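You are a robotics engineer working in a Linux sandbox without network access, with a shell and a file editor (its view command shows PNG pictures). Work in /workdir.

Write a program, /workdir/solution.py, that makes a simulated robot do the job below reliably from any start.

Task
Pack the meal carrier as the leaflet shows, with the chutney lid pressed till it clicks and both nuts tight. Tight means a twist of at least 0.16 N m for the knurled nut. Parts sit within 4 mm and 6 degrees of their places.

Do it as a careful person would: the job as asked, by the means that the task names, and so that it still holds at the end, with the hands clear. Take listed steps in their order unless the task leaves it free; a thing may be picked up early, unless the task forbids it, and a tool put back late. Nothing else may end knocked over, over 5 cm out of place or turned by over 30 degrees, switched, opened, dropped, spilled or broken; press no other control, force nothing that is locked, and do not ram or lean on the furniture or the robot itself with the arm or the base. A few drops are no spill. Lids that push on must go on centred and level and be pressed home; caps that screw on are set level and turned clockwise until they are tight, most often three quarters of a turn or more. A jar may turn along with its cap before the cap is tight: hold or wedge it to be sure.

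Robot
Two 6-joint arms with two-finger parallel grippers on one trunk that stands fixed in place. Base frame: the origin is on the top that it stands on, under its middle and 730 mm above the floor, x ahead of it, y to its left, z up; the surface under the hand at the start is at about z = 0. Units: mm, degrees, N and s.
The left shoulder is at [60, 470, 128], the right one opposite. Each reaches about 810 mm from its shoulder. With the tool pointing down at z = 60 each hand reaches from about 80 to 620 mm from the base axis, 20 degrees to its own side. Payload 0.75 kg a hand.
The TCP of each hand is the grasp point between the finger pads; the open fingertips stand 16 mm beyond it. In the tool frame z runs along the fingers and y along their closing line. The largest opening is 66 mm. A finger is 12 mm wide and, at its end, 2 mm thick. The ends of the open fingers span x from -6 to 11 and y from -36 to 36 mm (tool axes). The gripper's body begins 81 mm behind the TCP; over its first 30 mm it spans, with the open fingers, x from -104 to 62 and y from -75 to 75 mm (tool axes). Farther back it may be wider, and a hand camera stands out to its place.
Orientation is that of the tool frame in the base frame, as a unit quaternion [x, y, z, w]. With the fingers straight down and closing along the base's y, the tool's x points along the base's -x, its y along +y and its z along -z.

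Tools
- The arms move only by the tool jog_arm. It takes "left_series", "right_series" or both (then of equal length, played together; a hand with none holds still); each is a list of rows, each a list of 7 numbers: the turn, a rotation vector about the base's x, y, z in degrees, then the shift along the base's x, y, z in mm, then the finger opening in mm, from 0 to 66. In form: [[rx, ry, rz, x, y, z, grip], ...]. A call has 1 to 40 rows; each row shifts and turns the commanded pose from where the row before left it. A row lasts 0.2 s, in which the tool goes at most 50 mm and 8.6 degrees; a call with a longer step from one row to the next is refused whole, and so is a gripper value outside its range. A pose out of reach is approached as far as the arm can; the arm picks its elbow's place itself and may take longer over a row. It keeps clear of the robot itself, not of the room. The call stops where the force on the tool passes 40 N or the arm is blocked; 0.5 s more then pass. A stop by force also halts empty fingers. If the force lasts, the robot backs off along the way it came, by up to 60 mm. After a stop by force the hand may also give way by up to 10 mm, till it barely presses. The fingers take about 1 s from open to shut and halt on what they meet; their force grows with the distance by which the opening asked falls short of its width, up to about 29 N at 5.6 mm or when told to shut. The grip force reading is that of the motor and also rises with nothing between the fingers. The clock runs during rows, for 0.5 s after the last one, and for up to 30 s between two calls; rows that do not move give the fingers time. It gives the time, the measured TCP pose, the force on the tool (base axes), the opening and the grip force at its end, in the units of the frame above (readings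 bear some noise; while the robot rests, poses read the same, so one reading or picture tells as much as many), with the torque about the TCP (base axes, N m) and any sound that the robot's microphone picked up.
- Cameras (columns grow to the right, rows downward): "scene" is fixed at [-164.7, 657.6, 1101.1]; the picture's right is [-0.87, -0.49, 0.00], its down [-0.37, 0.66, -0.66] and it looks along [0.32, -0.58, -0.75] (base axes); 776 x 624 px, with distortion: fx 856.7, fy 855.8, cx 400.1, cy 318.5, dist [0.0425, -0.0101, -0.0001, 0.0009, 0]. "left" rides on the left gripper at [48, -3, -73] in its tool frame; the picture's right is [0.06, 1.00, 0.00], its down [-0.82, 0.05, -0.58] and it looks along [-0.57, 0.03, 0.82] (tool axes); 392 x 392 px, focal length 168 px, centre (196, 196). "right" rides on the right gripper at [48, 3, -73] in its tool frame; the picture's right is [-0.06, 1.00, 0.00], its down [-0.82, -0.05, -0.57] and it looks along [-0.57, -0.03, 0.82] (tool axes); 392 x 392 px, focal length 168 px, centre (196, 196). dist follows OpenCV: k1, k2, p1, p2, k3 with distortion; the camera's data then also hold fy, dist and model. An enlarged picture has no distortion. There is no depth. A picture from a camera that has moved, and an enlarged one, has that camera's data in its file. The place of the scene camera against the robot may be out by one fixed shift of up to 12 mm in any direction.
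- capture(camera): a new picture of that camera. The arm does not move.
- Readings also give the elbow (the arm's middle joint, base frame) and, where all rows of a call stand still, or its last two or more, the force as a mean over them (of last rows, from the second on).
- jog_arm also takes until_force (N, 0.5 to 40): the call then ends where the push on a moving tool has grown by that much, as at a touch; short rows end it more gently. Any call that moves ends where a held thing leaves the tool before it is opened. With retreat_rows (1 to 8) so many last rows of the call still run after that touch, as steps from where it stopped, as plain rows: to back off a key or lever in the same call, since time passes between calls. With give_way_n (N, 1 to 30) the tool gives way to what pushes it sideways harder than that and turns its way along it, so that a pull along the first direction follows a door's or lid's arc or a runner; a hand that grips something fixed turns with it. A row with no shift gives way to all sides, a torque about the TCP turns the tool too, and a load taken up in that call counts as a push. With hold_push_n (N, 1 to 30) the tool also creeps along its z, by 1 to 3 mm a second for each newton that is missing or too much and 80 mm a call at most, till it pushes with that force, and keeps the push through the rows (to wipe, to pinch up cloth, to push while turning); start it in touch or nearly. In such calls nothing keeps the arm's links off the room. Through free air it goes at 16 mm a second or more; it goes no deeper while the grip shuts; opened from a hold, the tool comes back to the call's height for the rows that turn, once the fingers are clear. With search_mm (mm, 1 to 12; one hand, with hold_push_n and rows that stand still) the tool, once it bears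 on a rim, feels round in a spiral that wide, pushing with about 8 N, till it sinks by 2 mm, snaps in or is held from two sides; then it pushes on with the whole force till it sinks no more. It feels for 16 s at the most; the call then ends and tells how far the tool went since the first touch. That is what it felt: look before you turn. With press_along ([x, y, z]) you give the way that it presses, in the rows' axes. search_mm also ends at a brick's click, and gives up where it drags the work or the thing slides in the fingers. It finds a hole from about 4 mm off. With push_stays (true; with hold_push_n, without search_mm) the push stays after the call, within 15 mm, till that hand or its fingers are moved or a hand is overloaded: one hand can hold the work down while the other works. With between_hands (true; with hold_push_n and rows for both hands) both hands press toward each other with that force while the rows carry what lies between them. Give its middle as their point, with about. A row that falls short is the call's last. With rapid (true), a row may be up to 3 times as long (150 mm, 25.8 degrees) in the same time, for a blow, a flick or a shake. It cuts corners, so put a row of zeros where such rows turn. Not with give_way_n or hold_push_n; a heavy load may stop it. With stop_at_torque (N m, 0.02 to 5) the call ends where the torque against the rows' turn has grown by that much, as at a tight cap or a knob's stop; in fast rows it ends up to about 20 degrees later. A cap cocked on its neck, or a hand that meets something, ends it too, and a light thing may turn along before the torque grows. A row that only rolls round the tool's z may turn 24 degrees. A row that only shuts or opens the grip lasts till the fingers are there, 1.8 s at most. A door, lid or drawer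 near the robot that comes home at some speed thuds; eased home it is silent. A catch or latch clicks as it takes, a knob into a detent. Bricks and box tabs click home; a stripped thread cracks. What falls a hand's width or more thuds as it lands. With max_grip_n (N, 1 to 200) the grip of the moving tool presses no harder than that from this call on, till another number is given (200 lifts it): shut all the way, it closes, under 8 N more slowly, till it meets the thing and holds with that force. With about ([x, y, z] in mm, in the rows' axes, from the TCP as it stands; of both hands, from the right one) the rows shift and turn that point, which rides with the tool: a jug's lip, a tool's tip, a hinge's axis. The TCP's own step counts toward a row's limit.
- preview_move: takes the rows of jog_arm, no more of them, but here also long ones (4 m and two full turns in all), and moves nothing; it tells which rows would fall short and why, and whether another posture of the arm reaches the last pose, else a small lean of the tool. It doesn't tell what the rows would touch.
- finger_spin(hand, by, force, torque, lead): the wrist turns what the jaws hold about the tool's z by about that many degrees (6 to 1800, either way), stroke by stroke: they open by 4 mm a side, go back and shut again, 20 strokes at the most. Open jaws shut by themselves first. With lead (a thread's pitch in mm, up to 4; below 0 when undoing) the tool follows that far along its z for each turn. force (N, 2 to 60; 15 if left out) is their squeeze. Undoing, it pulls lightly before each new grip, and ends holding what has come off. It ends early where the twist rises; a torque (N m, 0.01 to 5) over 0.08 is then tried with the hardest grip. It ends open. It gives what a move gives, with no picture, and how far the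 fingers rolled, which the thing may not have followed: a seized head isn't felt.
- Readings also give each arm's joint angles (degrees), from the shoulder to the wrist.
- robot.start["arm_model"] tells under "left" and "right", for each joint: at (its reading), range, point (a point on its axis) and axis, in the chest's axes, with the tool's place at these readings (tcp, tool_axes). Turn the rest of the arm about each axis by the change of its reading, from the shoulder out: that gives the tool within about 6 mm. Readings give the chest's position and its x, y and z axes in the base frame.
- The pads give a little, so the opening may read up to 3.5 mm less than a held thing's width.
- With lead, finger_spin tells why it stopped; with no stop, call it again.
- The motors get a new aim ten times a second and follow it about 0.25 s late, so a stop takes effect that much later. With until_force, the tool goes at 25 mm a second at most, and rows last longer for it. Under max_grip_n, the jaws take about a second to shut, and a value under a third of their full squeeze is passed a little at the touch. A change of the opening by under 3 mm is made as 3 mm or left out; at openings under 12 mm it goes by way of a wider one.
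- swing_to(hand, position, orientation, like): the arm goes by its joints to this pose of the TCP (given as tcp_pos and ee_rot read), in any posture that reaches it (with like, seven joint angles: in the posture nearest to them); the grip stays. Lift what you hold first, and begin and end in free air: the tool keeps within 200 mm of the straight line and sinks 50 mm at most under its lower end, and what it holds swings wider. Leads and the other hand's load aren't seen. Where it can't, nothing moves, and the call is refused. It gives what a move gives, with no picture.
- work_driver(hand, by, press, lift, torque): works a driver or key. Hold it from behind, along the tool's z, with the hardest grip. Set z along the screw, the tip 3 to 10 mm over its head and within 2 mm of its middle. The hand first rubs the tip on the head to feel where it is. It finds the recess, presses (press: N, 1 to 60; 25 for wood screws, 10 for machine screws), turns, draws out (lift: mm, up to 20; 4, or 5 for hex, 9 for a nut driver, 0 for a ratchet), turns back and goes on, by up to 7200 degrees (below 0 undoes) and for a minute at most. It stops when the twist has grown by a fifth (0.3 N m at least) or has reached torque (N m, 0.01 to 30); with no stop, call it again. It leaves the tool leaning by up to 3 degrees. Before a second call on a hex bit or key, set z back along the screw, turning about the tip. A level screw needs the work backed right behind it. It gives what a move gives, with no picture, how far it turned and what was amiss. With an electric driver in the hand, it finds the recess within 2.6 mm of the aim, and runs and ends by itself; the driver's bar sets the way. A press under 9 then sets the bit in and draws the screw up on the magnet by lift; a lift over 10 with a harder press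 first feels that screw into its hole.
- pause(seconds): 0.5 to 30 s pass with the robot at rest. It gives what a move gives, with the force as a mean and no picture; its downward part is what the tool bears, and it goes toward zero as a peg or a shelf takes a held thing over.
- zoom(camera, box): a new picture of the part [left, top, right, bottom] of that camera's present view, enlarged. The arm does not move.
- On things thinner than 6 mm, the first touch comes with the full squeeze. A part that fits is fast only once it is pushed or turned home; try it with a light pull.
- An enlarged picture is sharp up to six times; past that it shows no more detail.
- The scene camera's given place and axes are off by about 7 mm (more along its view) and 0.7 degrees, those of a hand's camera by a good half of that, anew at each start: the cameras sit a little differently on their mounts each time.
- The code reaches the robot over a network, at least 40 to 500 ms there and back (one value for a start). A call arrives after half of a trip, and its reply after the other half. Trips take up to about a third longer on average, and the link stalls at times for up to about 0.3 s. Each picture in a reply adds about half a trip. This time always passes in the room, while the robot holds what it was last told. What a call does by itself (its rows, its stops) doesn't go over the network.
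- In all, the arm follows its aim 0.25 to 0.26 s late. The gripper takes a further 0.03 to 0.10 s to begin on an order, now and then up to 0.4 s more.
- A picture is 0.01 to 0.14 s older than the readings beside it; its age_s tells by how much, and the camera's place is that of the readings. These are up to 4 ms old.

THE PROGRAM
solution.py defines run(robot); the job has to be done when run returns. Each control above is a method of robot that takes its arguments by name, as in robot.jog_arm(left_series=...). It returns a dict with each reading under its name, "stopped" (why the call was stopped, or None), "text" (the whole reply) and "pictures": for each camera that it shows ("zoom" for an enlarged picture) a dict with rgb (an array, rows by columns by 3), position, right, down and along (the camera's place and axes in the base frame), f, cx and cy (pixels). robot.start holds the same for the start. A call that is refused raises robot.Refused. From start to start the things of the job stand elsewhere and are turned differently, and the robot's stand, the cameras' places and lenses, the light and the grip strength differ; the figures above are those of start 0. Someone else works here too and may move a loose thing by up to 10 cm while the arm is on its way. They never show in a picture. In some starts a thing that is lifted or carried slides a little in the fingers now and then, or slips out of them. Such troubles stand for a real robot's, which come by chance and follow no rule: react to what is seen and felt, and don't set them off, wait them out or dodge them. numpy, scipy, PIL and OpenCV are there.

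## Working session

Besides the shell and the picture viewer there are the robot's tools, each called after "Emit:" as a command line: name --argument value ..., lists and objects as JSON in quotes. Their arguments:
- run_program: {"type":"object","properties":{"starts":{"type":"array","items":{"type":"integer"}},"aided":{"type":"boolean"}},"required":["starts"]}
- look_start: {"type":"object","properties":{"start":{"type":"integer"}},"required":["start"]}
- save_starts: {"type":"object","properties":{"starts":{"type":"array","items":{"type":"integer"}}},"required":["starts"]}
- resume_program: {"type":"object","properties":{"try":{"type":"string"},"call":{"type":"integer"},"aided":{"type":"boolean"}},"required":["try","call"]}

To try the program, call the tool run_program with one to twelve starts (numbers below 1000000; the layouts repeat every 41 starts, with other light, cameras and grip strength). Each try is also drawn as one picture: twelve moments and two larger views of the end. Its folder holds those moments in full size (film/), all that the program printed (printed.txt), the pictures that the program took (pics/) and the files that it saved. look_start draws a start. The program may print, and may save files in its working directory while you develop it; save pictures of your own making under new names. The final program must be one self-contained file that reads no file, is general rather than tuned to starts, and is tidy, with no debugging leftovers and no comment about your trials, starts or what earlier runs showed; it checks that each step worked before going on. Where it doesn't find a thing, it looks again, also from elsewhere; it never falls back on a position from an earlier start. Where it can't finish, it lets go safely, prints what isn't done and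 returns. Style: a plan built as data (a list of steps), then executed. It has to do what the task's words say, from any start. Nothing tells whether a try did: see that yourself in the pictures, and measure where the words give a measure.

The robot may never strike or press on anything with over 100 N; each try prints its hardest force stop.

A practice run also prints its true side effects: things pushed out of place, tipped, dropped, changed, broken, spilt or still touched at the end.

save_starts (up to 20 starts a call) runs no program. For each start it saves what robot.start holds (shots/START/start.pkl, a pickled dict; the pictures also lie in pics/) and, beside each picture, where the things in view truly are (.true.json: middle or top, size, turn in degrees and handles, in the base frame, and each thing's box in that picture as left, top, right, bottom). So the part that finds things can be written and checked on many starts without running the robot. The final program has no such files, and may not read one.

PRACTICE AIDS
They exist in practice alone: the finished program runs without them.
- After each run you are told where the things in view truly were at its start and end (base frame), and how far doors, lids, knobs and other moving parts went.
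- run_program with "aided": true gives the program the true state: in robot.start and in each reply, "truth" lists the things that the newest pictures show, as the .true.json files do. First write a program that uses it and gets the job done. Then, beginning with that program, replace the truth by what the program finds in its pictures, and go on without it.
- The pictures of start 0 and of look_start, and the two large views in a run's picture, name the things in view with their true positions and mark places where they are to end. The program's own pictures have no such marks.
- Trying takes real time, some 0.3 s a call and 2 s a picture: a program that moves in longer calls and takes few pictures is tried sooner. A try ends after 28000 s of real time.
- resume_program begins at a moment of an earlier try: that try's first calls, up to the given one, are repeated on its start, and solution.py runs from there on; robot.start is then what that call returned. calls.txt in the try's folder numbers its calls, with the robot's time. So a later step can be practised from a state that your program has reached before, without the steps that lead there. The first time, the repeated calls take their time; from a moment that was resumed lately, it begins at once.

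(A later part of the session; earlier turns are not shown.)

```bash
cd /workdir && ls && wc -l src/*.py dev/*.py && cat build.sh && cat src/00_head.py src/10_geometry.py src/20_parts.py
```

```text
build.sh
dev
montage.py
pics
runs
shots
solution.py
src
start0
    11 src/00_head.py
   139 src/10_geometry.py
    63 src/20_parts.py
   306 src/30_vision.py
   188 src/40_arm.py
    72 src/50_plan.py
   281 src/60_job.py
    11 dev/aid.py
    22 dev/armerr.py
    28 dev/armfit.py
    32 dev/base0.py
    13 dev/bench.py
    91 dev/cell1.py
    31 dev/exp.py
    62 dev/fingers.py
    38 dev/fitgeo.py
    45 dev/fitgeo2.py
    23 dev/fric.py
    18 dev/fric2.py
    11 dev/fric_an.py
   121 dev/geo.py
   107 dev/hooks.py
    25 dev/kin.py
    30 dev/lib.py
   107 dev/mech1.py
     4 dev/resume.py
    16 dev/show.py
    17 dev/under.py
  1912 total
#!/bin/bash
# build.sh final | build.sh dev [extra files]
cd /workdir
if [ "$1" = final ]; then cat src/*.py > solution.py; else shift; cat src/*.py "$@" dev/hooks.py > solution.py; fi
python -c "compile(open('solution.py').read(),'s','exec')"
"""Packs the meal carrier: three tins, chutney pot and lid, carrier lid, handle, two nuts and the spoon."""

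import copy
from typing import NamedTuple

import cv2
import numpy as np
from scipy.ndimage import gaussian_filter1d
from scipy.optimize import least_squares
from scipy.spatial.transform import Rotation

# ---------------------------------------------------------------- geometry

X, Y, Z = np.eye(3)
inv = np.linalg.inv
norm = np.linalg.norm


def pose(rotation=np.eye(3), place=(0, 0, 0)):
    T = np.eye(4)
    T[:3, :3], T[:3, 3] = rotation, place
    return T


def shift(x=0.0, y=0.0, z=0.0):
    return pose(place=(x, y, z))


def turn(axis, degrees):
    axis = np.asarray(axis, float)
    return pose(Rotation.from_rotvec(axis / norm(axis) * np.radians(degrees)).as_matrix())


def upright(place, yaw):
    return shift(*place) @ turn(Z, yaw)


def apply(T, points):
    return np.asarray(points, float) @ T[:3, :3].T + T[:3, 3]


def twist(vector, origin):
    """The motion that turns by vector[:3] (radians) about origin and shifts by vector[3:]."""
    R = Rotation.from_rotvec(vector[:3]).as_matrix()
    return pose(R, origin - R @ origin + vector[3:])


def difference(goal, now):
    """The turn (radians) and the shift of the origin that lead from one pose to another."""
    return np.r_[Rotation.from_matrix(goal[:3, :3] @ now[:3, :3].T).as_rotvec(), goal[:3, 3] - now[:3, 3]]


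def blend(a, b, share):
    return twist(share * difference(b, a), a[:3, 3]) @ a


def yaw_of(T):
    return np.degrees(np.arctan2(T[1, 0], T[0, 0]))


def tilt_of(T):
    return np.degrees(np.arccos(np.clip(T[2, 2], -1, 1)))


def wrap(degrees, period=360):
    return (degrees + period / 2) % period - period / 2


class Prism:
    """An upright solid: a disc or ring at a, or a bar from a to b, between two heights."""

    def __init__(self, a, radius, low, high, b=None, bore=0, holes=(), square=False, rims=(1, 1), drawn=True,
                 place=np.eye(4)):
        self.a = np.array(a, float)
        span = np.zeros(2) if b is None else np.array(b, float) - self.a
        self.length = norm(span)
        self.along = span / self.length if self.length else np.array([1.0, 0.0])
        self.across = np.array([-self.along[1], self.along[0]])
        self.radius, self.low, self.high, self.bore = radius, low, high, bore
        self.holes, self.square, self.rims, self.drawn = holes, square, rims, drawn
        self.place, self.unplace = place, inv(place)

    def edges(self, eye, step):
        """Points on the edges and outlines seen from eye, each with its tangent and outward normal."""
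        eye, found = apply(self.unplace, eye), [np.zeros((0, 9))]

        def arc(centre, radius, z, start, sweep, outward=1):
            n = int(max(5 * sweep / np.pi, sweep * radius / step))
            t = start + (np.arange(n) + 0.5) / n * sweep
            out = np.c_[np.cos(t), np.sin(t), 0 * t]
            found.append(np.c_[np.r_[centre, z] + radius * out, np.cross(Z, out), outward * out])

        def line(p, q, out):
            n = max(2, int(norm(q - p) / step))
            t = (np.arange(n)[:, None] + 0.5) / n
            found.append(np.c_[p + t * (q - p), np.tile(np.r_[(q - p) / norm(q - p), out, 0], (n, 1))])

        b, side = self.a + self.length * self.along, self.radius * self.across
        heading = np.arctan2(self.along[1], self.along[0])
        for z in [z for z, rim in zip((self.low, self.high), self.rims) if rim and self.drawn]:
            for sign, end in ((1, b), (-1, self.a)):
                if self.length:
                    line(np.r_[self.a + sign * side, z], np.r_[b + sign * side, z], sign * self.across)
                if self.square:
                    line(np.r_[end + side, z], np.r_[end - side, z], sign * self.along)
                else:
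                    arc(end, self.radius, z, heading - sign * np.pi / 2, np.pi)
            for centre, radius in [*self.holes, *([(self.a, self.bore)] if self.bore else [])]:
                arc(centre, radius, z, 0, 2 * np.pi, -1)
        sight = eye[:2] - self.a
        if self.drawn and not self.length and norm(sight) > self.radius:
            for sign in (1, -1):
                t = np.arctan2(sight[1], sight[0]) + sign * np.arccos(self.radius / norm(sight))
                out = np.array([np.cos(t), np.sin(t)])
                foot = self.a + self.radius * out
                line(np.r_[foot, self.low], np.r_[foot, self.high], out)
        found, R = np.vstack(found), self.place[:3, :3]
        return np.c_[apply(self.place, found[:, :3]), found[:, 3:6] @ R.T, found[:, 6:] @ R.T]

    def covers(self, xy, margin=0.0):
        u, w = (xy - self.a) @ self.along, (xy - self.a) @ self.across
        if self.square:
            return (abs(w) < self.radius - margin) & (u > margin) & (u < self.length - margin)
        r = np.hypot(w, u - np.clip(u, 0, self.length))
        inside = (r < self.radius - margin) & ((r > self.bore + margin) | (self.bore == 0))
        for centre, radius in self.holes:
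            inside &= norm(xy - centre, axis=-1) > radius + margin
        return inside

    def contains(self, points):
        p = apply(self.unplace, points)
        return self.covers(p[:, :2]) & (p[:, 2] > self.low - 0.01) & (p[:, 2] < self.high + 0.01)

    def hides(self, points, eye, margin=0.15):
        p = apply(self.unplace, points)
        ray = apply(self.unplace, eye) - p
        rise = np.where(abs(ray[:, 2]) < 1e-9, 1e-9, ray[:, 2])
        cuts = np.clip([(self.low + margin - p[:, 2]) / rise, (self.high - margin - p[:, 2]) / rise], 0, 1)
        enter, leave = cuts.min(0), cuts.max(0)
        start, run = p[:, :2] + enter[:, None] * ray[:, :2], (leave - enter)[:, None] * ray[:, :2]
        if self.length:
            hit = self.covers(start + np.linspace(0, 1, 7)[:, None, None] * run, margin).any(0)
        else:
            k = np.clip(((self.a - start) * run).sum(1) / np.maximum((run * run).sum(1), 1e-9), 0, 1)
            nearest = norm(start + k[:, None] * run - self.a, axis=1)
            farthest = np.maximum(norm(start - self.a, axis=1), norm(start + run - self.a, axis=1))
            hit = (nearest < self.radius - margin) & ((farthest > self.bore + margin) | (self.bore == 0))
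        return hit & (leave > enter)


# ---------------------------------------------------------------- the parts
# Each part has its origin under its middle and its x axis along the line of the two rods.

SPAN, ROD_TOP, PLATE, TUBE_TOP = 72.0, 168.0, 5.0, 45.0
TIN_RADIUS, TIN_HEIGHT, EAR = 52.5, 42.0, 30.0
TRAY_FLOOR = 4.0
MIDDLE = (0, 0)
RODS = ((-SPAN, 0), (SPAN, 0))
TUBE = (0, -72.0)
BOWL = shift(z=105) @ turn(X, -90) @ np.diag([1, 22 / 15, 1, 1])


def ears(low, root):
    return [Prism((np.sign(rod[0]) * root, 0), 11, low, low + 3, b=rod, holes=[(rod, 4.45)]) for rod in RODS]


def tin(filling):
    return [Prism(MIDDLE, TIN_RADIUS, 2.5, TIN_HEIGHT, bore=48.9), *ears(EAR, 60.6),
            Prism(MIDDLE, 50, 0, filling, drawn=False)]


SHAPES = {
    "frame": [Prism(MIDDLE, 55.8, 0, PLATE), Prism(RODS[0], 11, 0, PLATE, b=RODS[1]),
              Prism(MIDDLE, 11, 0, PLATE, b=(0, -83), square=True), Prism(TUBE, 8.5, PLATE, TUBE_TOP, bore=6.6),
              *[Prism(rod, 3, PLATE, ROD_TOP - 0.5, rims=(0, 1)) for rod in RODS]],
    "rice tin": tin(25),
    "lentil tin": tin(25),
    "date tin": tin(3) + [Prism(MIDDLE, 22.5, 3, 14.5, bore=19.5, rims=(0, 1))],
    "chutney pot": [Prism(MIDDLE, 18.5, 2.3, 26, bore=15.85), Prism(MIDDLE, 17, 0, 19, drawn=False)],
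    "chutney lid": [Prism(MIDDLE, 18, 5, 14.1), Prism(MIDDLE, 14, 0, 5, drawn=False)],
    "carrier lid": [Prism(MIDDLE, 51.9, 0, 3), Prism(MIDDLE, 22, 3, 14.9), *ears(0, 45)],
    "handle": [Prism(RODS[0], 11, 0, 5, b=RODS[1], holes=[(rod, 4.5) for rod in RODS]),
               Prism(MIDDLE, 6.9, -24, 24, place=shift(z=40) @ turn(Y, 90)),
               *[Prism((x, 0), 2.9, 5, 32, rims=(0, 0)) for x in (-31.2, 31.2)]],
    "nut": [Prism(MIDDLE, 13.65, 4, 15, bore=3.25), Prism(MIDDLE, 7.2, 0, 4, drawn=False)],
    "spoon": [Prism(MIDDLE, 4, 2, 84, rims=(0, 0)), Prism(MIDDLE, 15, -2.7, -1.4, place=BOWL),
              Prism(MIDDLE, 8.4, 2.4, 2.6, rims=(0, 1), place=BOWL)],
    "spoon stand": [Prism(MIDDLE, 9, 0, 30, bore=4.8)],
}


class Part:
    def __init__(self, name, place=None):
        self.name, self.kind, self.pose = name, "nut" if name.endswith("nut") else name, place
        self.shapes = SHAPES[self.kind]

    def edges(self, eye, step):
        """The part's edge points and tangents in the base frame, less those inside the part itself."""
        found = np.vstack([shape.edges(apply(inv(self.pose), eye), step) for shape in self.shapes])
        for shape in self.shapes:
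            found = found[~shape.contains(found[:, :3] + 0.6 * found[:, 6:])]
        return apply(self.pose, found[:, :3]), found[:, 3:6] @ self.pose[:3, :3].T

    def outline(self):
        """Points all over the part."""
        return self.edges(apply(self.pose, (300, 0, 300)), 6)[0]

    def hides(self, points, eye):
        back = inv(self.pose)
        points, eye = apply(back, points), apply(back, eye)
        return np.any([shape.hides(points, eye) for shape in self.shapes], axis=0)
```

```bash
cd /workdir && cat src/30_vision.py
```

```text
# ---------------------------------------------------------------- fitting the parts' edges to pictures

class View:
    """A picture and the place of its camera (x right, y down, z along its view)."""

    def __init__(self, picture, place, angles=None):
        self.rgb, self.pose, self.angles = picture["rgb"], place, angles
        self.focal, self.centre = picture["f"], np.array([picture["cx"], picture["cy"]])
        self.size = np.array(self.rgb.shape[1::-1])
        self.image = 16 * np.sqrt(self.rgb.astype(np.float32) + 4)
        self.clear = np.ones(self.rgb.shape[:2], np.uint8)
        self.maps = {}
        self.gx, self.gy = self.slopes(0.8)
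        self.grain = max(1.0, float(np.percentile(np.sqrt((self.gx ** 2 + self.gy ** 2).sum(2)), 30)))

    def slopes(self, blur):
        smooth = cv2.GaussianBlur(self.image, (0, 0), blur)
        return [cv2.Sobel(smooth, -1, *order, ksize=1) / 2 for order in ((1, 0), (0, 1))]

    @property
    def eye(self):
        return self.pose[:3, 3]

    def project(self, points):
        local = apply(inv(self.pose), points)
        return local[..., :2] / np.maximum(local[..., 2:], 1.0) * self.focal + self.centre, local[..., 2]

    def shows(self, pixels, border=3):
        inside = ((pixels > border) & (pixels < self.size - border)).all(-1)
        at = np.clip(pixels, 0, self.size - 1).astype(int)
        return inside & (self.clear[at[..., 1], at[..., 0]] > 0)

    def edge_map(self, blur):
        """Sharp edges (not soft shadows), thinned, as (cos, sin) of twice their direction, spread by blur pixels."""
        if 0 not in self.maps:
            xx, yy, xy = (self.gx ** 2).sum(2), (self.gy ** 2).sum(2), (self.gx * self.gy).sum(2)
            slope, double = np.hypot(xx - yy, 2 * xy) ** 0.5, np.arctan2(2 * xy, xx - yy)
            v, u = np.indices(slope.shape, np.float32)
            du, dv = np.cos(double / 2), np.sin(double / 2)
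            crest = np.all([slope >= cv2.remap(slope, u + s * du, v + s * dv, cv2.INTER_LINEAR) for s in (1, -1)], 0)
            power = np.maximum(slope - norm(np.dstack(self.slopes(3.5)), axis=2), 0) ** 2
            weight = crest * self.clear * power / (power + (2.5 * self.grain) ** 2)
            self.maps[0] = np.dstack([weight * np.cos(double), weight * np.sin(double)]).astype(np.float32)
        if blur not in self.maps:
            spread = cv2.GaussianBlur(self.maps[0], (0, 0), blur) * np.float32(2.5 * blur)
            self.maps[blur] = spread / np.maximum(1, norm(spread, axis=2, keepdims=True))
        return self.maps[blur]

    def edge_score(self, pixels, normals, blur):
        """How well each row of pixels lies on edges that have these normals, summed over the row."""
        double = np.c_[normals[:, 0] ** 2 - normals[:, 1] ** 2, 2 * normals[:, 0] * normals[:, 1]]
        found = cv2.remap(self.edge_map(blur), (pixels - 0.5).astype(np.float32), None, cv2.INTER_LINEAR)
        return found.reshape(len(pixels), -1) @ double.astype(np.float32).ravel()

    def nearest_edges(self, pixels, normals, reach):
        """For each pixel, the offset along its normal to the likeliest edge, and that edge's weight."""
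        steps = np.arange(-2 * reach - 2.5, 2 * reach + 2.6, 0.5)
        line = pixels[:, None] + steps[None, :, None] * normals[:, None] - 0.5
        tangents = normals[:, None, ::-1] * [-1, 1]
        profile = np.mean([cv2.remap(self.image, (line + k * tangents).astype(np.float32), None, cv2.INTER_LINEAR,
                                     borderMode=cv2.BORDER_REPLICATE) for k in (-1.2, 0, 1.2)], axis=0)
        slope = 2 * norm(gaussian_filter1d(profile, 1.1, axis=1, order=1), axis=2)
        before, here, after = slope[:, 2:-4], slope[:, 3:-3], slope[:, 4:-2]
        strength = here ** 2 / (here ** 2 + (3 * self.grain) ** 2) * ((here >= before) & (here > after))
        best = (strength * np.sqrt(here) * np.exp(-0.5 * (steps[3:-3] / reach) ** 2)).argmax(1)
        pick = np.arange(len(best)), best
        bend = np.minimum(before[pick] - 2 * here[pick] + after[pick], -1e-6)
        return steps[3:-3][best] + np.clip(0.25 * (before[pick] - after[pick]) / bend, -0.3, 0.3), strength[pick]


class Freedom:
    """A way in which some parts or views may be off together: turns about origin and shifts, with their spread."""

    def __init__(self, bodies, origin, degrees=0.0, mm=0.0):
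        spread = np.r_[np.radians(np.broadcast_to(degrees, 3)), np.broadcast_to(mm, 3)]
        self.bodies, self.origin = list(bodies), np.array(origin, float)
        self.basis = np.diag(spread)[:, spread > 0]

    def times(self, factor):
        wider = copy.copy(self)
        wider.basis = factor * self.basis
        return wider


def sliding(bodies, degrees, mm):
    """The freedom of things that stand on the table."""
    return Freedom(bodies, bodies[0].pose[:3, 3], (0, 0, degrees), (mm, mm, 0))


class Fit:
    """Moves parts and views within their freedoms until the parts' edges lie on those in the pictures."""

    def __init__(self, views, parts, freedoms, screens=()):
        self.views, self.parts, self.freedoms, self.screens = views, parts, freedoms, [*parts, *screens]
        ends = np.cumsum([f.basis.shape[1] for f in freedoms])
        self.slices = [slice(end - f.basis.shape[1], end) for f, end in zip(freedoms, ends)]
        self.first = {body: body.pose for f in freedoms for body in f.bodies}
        self.sighted, self.sights = dict(self.first), {}
        self.state = np.zeros(ends[-1])
        self.information = np.eye(ends[-1])
        self.support, self.count = {}, {}

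    def place(self, state):
        self.state = state
        for body, first in self.first.items():
            body.pose = first
        for freedom, part in zip(self.freedoms, self.slices):
            motion = twist(freedom.basis @ state[part], freedom.origin)
            for body in freedom.bodies:
                body.pose = motion @ body.pose

    def visible(self, spacing):
        """Per view and part: the edge points and tangents that it shows, in the part's frame."""
        if any(norm(difference(body.pose, old) * [100, 100, 100, 1, 1, 1]) > 3 for body, old in self.sighted.items()):
            self.sighted, self.sights = {body: body.pose for body in self.first}, {}
        if spacing not in self.sights:
            self.sights[spacing] = []
            for view in self.views:
                found = [part.edges(view.eye, spacing * norm(part.pose[:3, 3] + 15 * Z - view.eye) / view.focal)
                         for part in self.parts]
                points, tangents = (np.vstack(each) for each in zip(*found))
                owner = np.repeat(np.arange(len(found)), [len(each[0]) for each in found])
                pixels, depth = view.project(points)
                ahead = view.project(points + 0.01 * tangents)[0] - pixels
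                keep = view.shows(pixels) & (depth > 15) & (norm(ahead, axis=1) * depth > 0.002 * view.focal)
                for screen in self.screens:
                    keep[keep] = ~screen.hides(points[keep], view.eye)
                for index, part in enumerate(self.parts):
                    own = keep & (owner == index)
                    if own.sum() >= 4:
                        local = apply(inv(part.pose), points[own]), tangents[own] @ part.pose[:3, :3]
                        self.sights[spacing].append((view, part, *local))
        return self.sights[spacing]

    def samples(self, spacing=3.0):
        """Per view and part: its visible edge pixels, their normals, and how the state moves them."""
        for view, part, points, tangents in self.visible(spacing):
            points = apply(part.pose, points)
            pixels, depth = view.project(points)
            rays = (pixels - view.centre) / view.focal
            by_point = (view.pose[:3, :2].T - rays[:, :, None] * view.pose[:3, 2]) * (view.focal / depth)[:, None, None]
            ahead = np.einsum("nij,nj->ni", by_point, tangents @ part.pose[:3, :3].T)
            by_state = np.zeros((len(points), 2, len(self.state)))
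            for freedom, columns in zip(self.freedoms, self.slices):
                sign = (part in freedom.bodies) - (view in freedom.bodies)
                if sign:
                    by_twist = np.concatenate([np.cross((points - freedom.origin)[:, None], by_point), by_point], 2)
                    by_state[:, :, columns] = sign * by_twist @ freedom.basis
            yield view, part, pixels, ahead[:, ::-1] * [-1, 1] / norm(ahead, axis=1)[:, None], by_state

    def solve(self, rounds=3):
        """The best of several searches, and of the first guess, each one refined."""
        def merit():
            return self.quality() - 0.003 * self.state @ self.state, self.state

        found = [self.refine() and merit()]
        for seed in range(rounds):
            self.place(max(found, key=lambda entry: entry[0])[1] if seed % 2 else 0 * self.state)
            found.append(self.search(seed).refine() and merit())
        self.place(max(found, key=lambda entry: entry[0])[1])
        return self.refine((1.0, 0.8))

    def search(self, seed=0, tries=2500):
        """Tries many states, narrowing in on the best; for errors beyond the reach of refine."""
        rng = np.random.default_rng(seed)
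        samples = [sample for sample in self.samples(5.0) if sample[4].any()]
        if not samples:
            return self
        moves = np.vstack([s[4].reshape(-1, len(self.state)) for s in samples])
        gains, axes = np.linalg.eigh(moves.T @ moves / len(moves) * 2)
        gains = np.sqrt(np.maximum(gains, 1e-9))
        blurs = [b for b in (12, 8, 5, 3, 2, 1.3, 1) if b < max(gains.max() / 3, 2.1)]
        states = rng.normal(size=(tries, len(gains))) * 1.2 * np.minimum(1, gains / blurs[0]) @ axes.T
        states[0] = 0
        for blur in blurs:
            score = -1.0 * ((states + self.state) ** 2).sum(1)
            for view, _, pixels, normals, by_state in samples:
                moved = pixels + (states @ by_state.reshape(-1, len(gains)).T).reshape(tries, -1, 2)
                score += view.edge_score(moved, normals, blur)
            ranked = states[np.argsort(-score)[:tries // 3]]
            spots, free, best = ranked @ axes * gains, np.ones(len(ranked), bool), []
            while len(best) < 40 and free.any():
                best.append(ranked[free.argmax()])
                free &= norm(spots - spots[free.argmax()], axis=1) > 1.2 * blur
            parents = np.r_[np.arange(len(best)), (len(best) * rng.random(tries - len(best)) ** 2).astype(int)]
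            jitter = rng.normal(size=states.shape) * np.minimum(0.5, 0.7 * blur / gains) @ axes.T
            jitter[:len(best)] = 0
            states = np.array(best)[parents] + jitter
        self.place(self.state + best[0])
        return self

    def refine(self, reaches=(2.0, 1.5, 1.0, 1.0, 0.8)):
        for reach in reaches:
            self.information, pull = np.eye(len(self.state)), -self.state
            self.support, self.count = {}, {}
            for view, part, pixels, normals, by_state in self.samples():
                offset, weight = view.nearest_edges(pixels, normals, reach)
                self.support[view, part] = float(np.mean((abs(offset) < 1) * weight))
                self.count[view, part] = len(offset)
                weight = weight / (1 + (offset / (0.7 * reach)) ** 2) ** 2 / reach ** 2
                slope = np.einsum("ni,nik->nk", normals, by_state)
                self.information = self.information + slope.T @ (weight[:, None] * slope)
                pull = pull + slope.T @ (weight * offset)
            self.place(self.state + np.linalg.solve(self.information, pull))
        return self

    def quality(self, part=None, view=None):
        """The share of the visible edges that were found in the pictures."""
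        keys = [key for key in self.count if view in (None, key[0]) and part in (None, key[1])]
        return sum(self.support[key] * self.count[key] for key in keys) / (sum(self.count[key] for key in keys) + 3)


def fitted(views, parts, freedoms, screens=()):
    """A solved fit; where it is poor, one with three times the freedom if that is clearly better."""
    fit = Fit(views, parts, freedoms, screens).solve()
    if fit.quality() < 0.65:
        wide = Fit(views, parts, [freedom.times(3) for freedom in freedoms], screens).solve()
        if wide.quality() > fit.quality() + 0.08:
            return wide
        fit.place(fit.state)
    return fit


def measure(across, own, stack, part, pads=None):
    """Fits two hands' views to the carrier's stack, and the part to both; pads is where the own hand holds it."""
    held = pads is not None
    watcher = Freedom([across], 100 * Z, (0.3, 0.3, 1), (3, 3, 2))
    worker = Freedom([own, part] if held else [own], 100 * Z, (0.3, 0.3, 1), (3, 3, 2))
    loose = Freedom([part], pads if held else part.pose[:3, 3], 2, 2)
    views, parts = [across, own], [*stack, part]
    fitted([across], stack, [watcher], [part])
    if held:
        Fit([own], [part], [loose.times(0.6)], stack).solve()
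    for _ in range(2):
        fitted(views if held else [own], parts if held else stack, [worker], [] if held else [part])
        fitted(views, [part], [loose], stack)
        play = [sliding([each], 0.3, 0.4) for each in stack[1:]]
        fit = Fit(views, parts, [watcher, worker, loose, *play]).refine()
        if fit.quality(part, across) > 0.6:
            break
    return fit


def camera_pose(picture):
    axes = np.c_[picture["right"], picture["down"], picture["along"]]
    return pose(Rotation.from_matrix(axes).as_matrix(), picture["position"])


class Fingers:
    """The straight outlines of a hand's two fingers, as its own camera sees them (tool frame)."""

    TIP = ((8.4, -0.35, 16), (-1.2, -0.35, 16))
    INNER = ((-1.2, -0.35, 16), (-17.8, 4.2, -30))
    OUTER = ((8.4, 1.2, 16), (18.1, 20.0, -30))

    def __init__(self, opening, place=np.eye(4)):
        self.opening, self.pose = opening, place

    def spread(self, points, side):
        return (np.array(points, float) + [0, self.opening / 2, 0]) * [1, side, 1]

    def edges(self, eye=None, step=None):
        lines = [(self.spread(line, side), count) for side in (1, -1)
                 for line, count in ((self.TIP, 8), (self.INNER, 25), (self.OUTER, 25))]
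        points = np.vstack([a + np.linspace(0.1, 0.9, n)[:, None] * (b - a) for (a, b), n in lines])
        tangents = np.vstack([np.tile((b - a) / norm(b - a), (n, 1)) for (a, b), n in lines])
        return apply(self.pose, points), tangents @ self.pose[:3, :3].T

    def hides(self, points, eye):
        return np.zeros(len(points), bool)

    def mask(self, view):
        """Marks the pixels that the fingers cover in the hand's own picture."""
        blade = [*self.TIP, (8.4, 1.2, 16), (-27, 6, -75), (-27, 28, -75), (18.1, 20, -30), (22, 28, -48)]
        knuckle = [(15, 2, -25), (18, 20, -30), (29, 3, -44), (29, 27, -44), (25, 3, -60), (25, 27, -60), (-25, 6, -75)]
        for side in (1, -1):
            for corners in (blade, knuckle):
                pixels = view.project(apply(self.pose, self.spread(corners, side)))[0]
                hull = cv2.convexHull(np.clip(pixels, -20000, 20000).astype(np.int32))
                cv2.fillConvexPoly(view.clear, hull, 0)
        view.clear = cv2.erode(view.clear, np.ones((7, 7), np.uint8))


def find_mount(picture, nominal, opening):
    """Where a hand's camera truly sits on the tool, from its dark fingers against the lighter room."""
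    view, fingers = View(picture, nominal), Fingers(opening)
    points, tangents = fingers.edges()
    pixels = view.project(points)[0]
    normals = (view.project(points + 0.01 * tangents)[0] - pixels)[:, ::-1] * [-1, 1]
    normals /= norm(normals, axis=1)[:, None]
    for side, rows in zip((1, -1), np.split(np.arange(len(points)), 2)):
        inside = view.project(fingers.spread([(2, 6, -5)], side))[0]
        normals[rows] *= np.sign(((pixels[rows] - inside) * normals[rows]).sum(1))[:, None]
    light = np.log(cv2.GaussianBlur(picture["rgb"].max(2).astype(np.float32), (0, 0), 1) + 8)
    best = np.zeros(3)
    for step, reach in ((1.5, 12), (0.4, 5)):
        offsets = best + step * (np.indices([2 * reach + 1] * 3).reshape(3, -1).T - reach)
        moved = view.project(points - offsets[:, None])[0]
        outer, inner = (cv2.remap(light, (moved + k * normals).astype(np.float32), None, cv2.INTER_LINEAR,
                                  borderMode=cv2.BORDER_REPLICATE) for k in (2 + step, -2 - step))
        best = offsets[np.clip(outer - inner, -1, 1).sum(1).argmax()]
    view.pose = shift(*best) @ nominal
    fit = Fit([view], [fingers], [Freedom([view], view.eye, 0.25, 5)]).refine()
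    return view.pose, fit.quality()
```

```bash
cd /workdir && cat src/40_arm.py src/50_plan.py
```

```text
# ---------------------------------------------------------------- the arms

DOWN = pose(np.diag([-1.0, 1.0, -1.0]))
OPEN = 66.0


def hand(place, yaw=0.0, lean=0.0):
    """A tool pose: the camera looks toward yaw, and the fingers point that way by lean from straight down."""
    return upright(place, yaw) @ turn(Y, -lean) @ DOWN


class Trouble(Exception):
    """A step did not work out."""


class Arm:
    """One arm, moved in true poses: its joints' reading errors are calibrated and their friction is made up for."""

    JOINTS = [0, 1, 3, 4, 5, 6]
    FRICTION = np.radians([0.2, 0.95, 0.45, 0.13, 0.2, 0.2])

    def __init__(self, robot, side):
        self.robot, self.side, self.sign = robot, side, 1 if side == "left" else -1
        model, chest = robot.start["arm_model"][side], np.array(robot.start["chest position"])
        self.zero = np.radians(model["at"])[self.JOINTS]
        self.pivots, self.axes = np.array(model["point"])[self.JOINTS] + chest, np.array(model["axis"])[self.JOINTS]
        self.axes /= norm(self.axes, axis=1)[:, None]
        self.tool = pose(Rotation.from_matrix(np.transpose(model["tool_axes"])).as_matrix(), model["tcp"] + chest)
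        self.offsets, self.slack, self.friction = np.zeros(6), np.zeros(6), self.FRICTION
        self.opening, self.heard = OPEN, ""
        self.carrier = None  # where the carrier stands, as this arm last saw it
        self.hold = None  # the pose of the held part in the tool's frame
        self.take(robot.start)
        picture = robot.start["pictures"][side]
        self.focal, self.pixels = picture["f"], len(picture["rgb"])
        self.given_mount = inv(self.pose) @ camera_pose(picture)
        self.mount = self.seen_mount = find_mount(picture, self.given_mount, self.width)[0]

    def forward(self, angles):
        """The tool's pose at these joint angles, and how each joint turns and shifts it."""
        T, axes, pivots = np.eye(4), [], []
        for axis, pivot, angle in zip(self.axes, self.pivots, angles - self.zero):
            axes.append(T[:3, :3] @ axis)
            pivots.append(apply(T, pivot))
            T = T @ twist(np.r_[axis * angle, 0, 0, 0], pivot)
        T = T @ self.tool
        return T, np.r_[np.transpose(axes), np.cross(axes, T[:3, 3] - pivots).T]

    def solve(self, goal, angles):
        """The joint angles near the given ones that bring the tool to goal, or as near as they can."""
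        scale = np.r_[300, 300, 300, 1, 1, 1]
        for _ in range(60):
            now, rates = self.forward(angles)
            rates = rates * scale[:, None]
            step = np.linalg.solve(rates.T @ rates + 25 * np.eye(6), rates.T @ (scale * difference(goal, now)))
            angles = angles + step * min(1, 0.3 / max(abs(step).max(), 1e-9))
            if abs(step).max() < 1e-5:
                break
        return angles

    def bearings(self, goal):
        """The direction from the shoulder to goal, and how far the hand is turned from it (degrees)."""
        arm = goal[:2, 3] - self.pivots[0, :2]
        heading = np.degrees(np.arctan2(arm[1], arm[0]))
        return heading, wrap(yaw_of(goal) + 180 - heading)

    def strain(self, goal):
        """Below 1 where the arm reaches goal, elbow up, with room to spare in every joint."""
        heading, roll = self.bearings(goal)
        angles = self.solve(goal, np.radians([-self.sign * heading, 10, 70, 0, 90, self.sign * roll]))
        miss = norm(difference(goal, self.forward(angles)[0])[3:])
        shoulder, elbow, _, pitch, roll = np.degrees(angles[1:])
        return max(miss, 28 / max(elbow, 1), elbow / 168, shoulder / 64, -shoulder / 95, pitch / 118, abs(roll) / 160)

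    def eased(self, goal):
        """The goal, with the tool leaning away from the shoulder as far as it takes to reach it."""
        axis = turn(Z, self.bearings(goal)[0])[:3, 1]
        options = [twist(np.r_[-np.radians(lean) * axis, 0, 0, 0], goal[:3, 3]) @ goal for lean in range(0, 61, 10)]
        return min(options, key=lambda option: max(self.strain(option), 0.95))

    def take(self, reply):
        self.reply, self.width = reply, reply[self.side + "_gripper_width"]
        self.heard += "".join(line for line in reply["text"].splitlines() if line.startswith("heard"))
        read = pose(Rotation.from_quat(reply[self.side + "_ee_rot"]).as_matrix(), reply[self.side + "_tcp_pos"])
        self.angles = self.solve(read, np.radians(reply[self.side + "_joint angles"])[self.JOINTS])
        return reply

    @property
    def pose(self):
        return self.forward(self.angles + self.offsets)[0]

    def jog(self, rows, **options):
        return self.take(self.robot.jog_arm(**{self.side + "_series": [[*map(float, row), float(self.opening)]
                                                                       for row in rows]}, **options))

    def path(self, goals, pace):
        """Poses along straight lines through the goals, gently started and stopped, the wrist within its range."""
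        now = self.pose
        for goal in goals:
            swing = sum(self.bearings(goal)) - sum(self.bearings(now))
            unswung = goal @ turn(goal[2, :3], -swing)
            step = difference(unswung, now)
            degrees = np.degrees(norm(step[:3])) + abs(swing)
            count = int(1.5 * max(norm(step[3:]) / pace, degrees / min(7.0, pace / 3))) + 1
            for time in np.arange(1, count + 1) / count:
                share = time * time * (3 - 2 * time)
                point = blend(now, unswung, share)
                yield point @ turn(point[2, :3], share * swing)
            now = goal

    def move(self, *goals, pace=35.0, **options):
        """Goes through the goals; tells why the robot stopped early, if it did.

        Each joint's command leads by that joint's friction while it moves, and lets up at the end."""
        start, angles, lead, commands = self.angles, self.angles, self.slack, [self.angles + self.slack]
        for point in self.path(goals, pace):
            ahead = self.solve(point, angles + self.offsets) - self.offsets
            angles, lead = ahead, np.clip(lead + 3.5 * (ahead - angles), -self.friction, self.friction)
            commands.append(angles + lead)
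        rows, poses = [], [self.forward(command)[0] for command in [*commands, commands[-1], angles]]
        for before, after in zip(poses, poses[1:]):
            step = difference(after, before) * np.r_[[180 / np.pi] * 3, 1, 1, 1]
            pieces = int(max(norm(step[:3]) / 8.5, norm(step[3:]) / 49)) + 1
            rows += [step / pieces] * pieces
        for first in range(0, len(rows), 40):
            if self.jog(rows[first:first + 40], **options)["stopped"]:
                self.slack = np.zeros(6)
                return self.reply["stopped"]
        slid = abs(self.angles - start) > 0.3 * self.FRICTION
        self.slack = np.clip(np.where(slid, 0.5, 1) * (angles - self.angles), -self.FRICTION, self.FRICTION)
        return None

    def go(self, *goals, pace=35.0, within=None):
        """A move through free air; with within (mm), it is corrected till the tool rests that near to the last goal."""
        stopped = self.move(*goals, pace=pace)
        for _ in range(8 if within else 0):
            miss = difference(goals[-1], self.pose)
            if stopped or max(norm(miss[3:5]), 70 * norm(miss[:3])) < within and abs(miss[5]) < max(2 * within, 2):
                break
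            target = self.solve(goals[-1], self.angles + self.offsets) - self.offsets
            way = np.sign(target - self.angles) * (abs(target - self.angles) > 0.3 * self.FRICTION)
            stopped = self.move(goals[-1], pace=pace)
            self.friction = np.clip(self.friction + 0.4 * way * (target - self.angles), *np.outer((0.6, 1.8), self.FRICTION))
        if stopped:
            raise Trouble(f"the {self.side} arm was stopped ({stopped})")

    def grip(self, opening, force=200):
        self.opening = opening
        self.jog([np.zeros(6)] * 2, max_grip_n=force)

    def look(self, points=None, margin=20):
        """A view from the hand's camera; with points, enlarged to the part of the picture that holds them."""
        box = None
        if points is not None:
            local, size = apply(inv(self.pose @ self.mount), points), self.pixels
            pixels = np.clip(local[:, :2] / np.maximum(local[:, 2:], 1) * self.focal + size / 2, 0, size)
            margins = 2 * margin * self.focal / np.median(norm(local, axis=1))
            side = int(np.clip(np.ptp(pixels, axis=0).max() + margins, size / 4, size))
            corner = np.clip((pixels.min(0) + pixels.max(0) - side) / 2, 0, size - side).astype(int).tolist()
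            box = [*corner, corner[0] + side, corner[1] + side] if side < 0.85 * size else None
        reply = self.robot.zoom(camera=self.side, box=box) if box else self.robot.capture(camera=self.side)
        picture = reply["pictures"]["zoom" if box else self.side]
        self.angles = self.solve(camera_pose(picture) @ inv(self.given_mount), self.angles)
        view = View(picture, self.pose @ self.mount, self.angles)
        Fingers(self.width, self.pose).mask(view)
        return view

    def calibrate(self, views, parts):
        """Finds the joints' offsets and the camera's mount from views that were fitted to the parts."""
        spread = np.r_[np.radians([0.5, 0.6, 0.6, 1.5, 1.5, 4, 0.2, 0.2, 0.2]), 0.7, 0.5, 0.7, np.radians(10), 40, 40]
        noise = np.r_[np.radians([0.2] * 3), 1, 1, 1]
        middle = np.mean([part.pose[:3, 3] for part in parts], axis=0)

        def unpack(state):
            x = state * spread
            return x[:6], twist(x[6:12], self.seen_mount[:3, 3]) @ self.seen_mount, twist(np.r_[0, 0, x[12:], 0], middle)

        def misses(state):
            offsets, mount, motion = unpack(state)
            each = np.ravel([difference(motion @ view.pose, self.forward(view.angles + offsets)[0] @ mount) / noise
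                             for view in views])
            return np.r_[2 * np.arcsinh(each / 2), state]

        self.offsets, self.mount, motion = unpack(least_squares(misses, np.zeros(len(spread)), x_scale=1.0).x)
        for body in [*views, *parts]:
            body.pose = motion @ body.pose


# ---------------------------------------------------------------- the plan

class Handling(NamedTuple):
    """How a kind of part is held."""
    grips: list  # tool poses in the part's frame
    turns: tuple  # turns about its z that leave it looking the same
    gap: float  # the opening on the way in
    width: float  # the opening that holds it
    force: float


class Step(NamedTuple):
    action: str
    side: str
    part: str = ""
    seat: tuple = (0, 0, 0)  # the part's place in the carrier's frame
    turns: tuple = (0, 180)  # the ways round it may go in
    entry: float = 0.0  # its height when it meets the rods, ring, pot or tube
    play: float = 1.0  # how well it has to be lined up by then
    aim: float = -3.0  # how far over its seat the hand aims when it sets the part down


def pinch(point, yaw=0.0, lean=0.0):
    """The tool pose that has the ends of the finger pads at point."""
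    return hand(point, yaw, lean) @ shift(x=-3, z=-12)


HALF, ROUND = (0, 180), tuple(range(0, 360, 30))
BY_THE_WALL = Handling([pinch((0, 50.7, 34), yaw) for yaw in HALF], HALF, 22, 3, 200)
HANDLING = {
    "frame": Handling([pinch((*TUBE, 26), yaw) for yaw in HALF], (0,), 45, 18, 200),
    "rice tin": BY_THE_WALL,
    "lentil tin": BY_THE_WALL,
    "date tin": BY_THE_WALL,
    "chutney pot": Handling([pinch((0, 0, 19.5), 0, 20)], ROUND, 56, 35.8, 15),
    "chutney lid": Handling([pinch((0, 0, 11.5), 0, 20)], ROUND, 56, 35, 15),
    "carrier lid": Handling([pinch((0, 0, 9.5), 90)], HALF, 64, 42.5, 200),
    "handle": Handling([pinch((0, 0, 35))], HALF, 40, 11.5, 200),
    "nut": Handling([hand((0, 0, 22))], ROUND, 50, 27.2, 20),
    "spoon": Handling([pinch((0, 0, 113), yaw) for yaw in HALF], (0,), 30, 5.3, 200),
}

PLAN = [
    Step("survey", "left"),
    Step("survey", "right"),
    Step("set out", "right", "frame"),
    Step("put on", "left", "rice tin", (0, 0, PLATE), entry=ROD_TOP - EAR),
    Step("put on", "right", "lentil tin", (0, 0, PLATE + TIN_HEIGHT), entry=ROD_TOP - EAR),
    Step("put on", "left", "date tin", (0, 0, PLATE + 2 * TIN_HEIGHT), entry=ROD_TOP - EAR),
    Step("put on", "left", "chutney pot", (0, 0, 93), (90,), entry=103.5),
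    Step("put on", "left", "chutney lid", (0, 0, 115), (90,), entry=119, aim=-5),
    Step("press", "right", "chutney lid", (0, 0, 115)),
    Step("put on", "right", "carrier lid", (0, 0, 131), entry=ROD_TOP),
    Step("put on", "right", "handle", (0, 0, 147), entry=ROD_TOP),
    Step("screw on", "right", "first nut", (*RODS[0], 152), entry=ROD_TOP, play=0.7),
    Step("screw on", "right", "second nut", (*RODS[1], 152), entry=ROD_TOP, play=0.7),
    Step("put on", "left", "spoon", (*TUBE, PLATE), (0,), entry=TUBE_TOP, play=1.5, aim=6),
]

ON_TRAYS = {
    "left": ["rice tin", "date tin", "chutney pot", "chutney lid", "spoon"],
    "right": ["lentil tin", "carrier lid", "handle", "first nut", "second nut", "frame"],
}
SURVEY = {
    "left": [hand((300, 235, 270)), hand((210, 265, 200), -20, 25), hand((330, 175, 220), 80),
             hand((340, 275, 220), -95, 15)],
    "right": [hand((300, -305, 270)), hand((210, -335, 200), 20, 25), hand((330, -245, 220), -80),
              hand((340, -345, 220), 95, 15)],
}
CLEAR = 230.0  # from this height on, the fingers clear everything on the table
```

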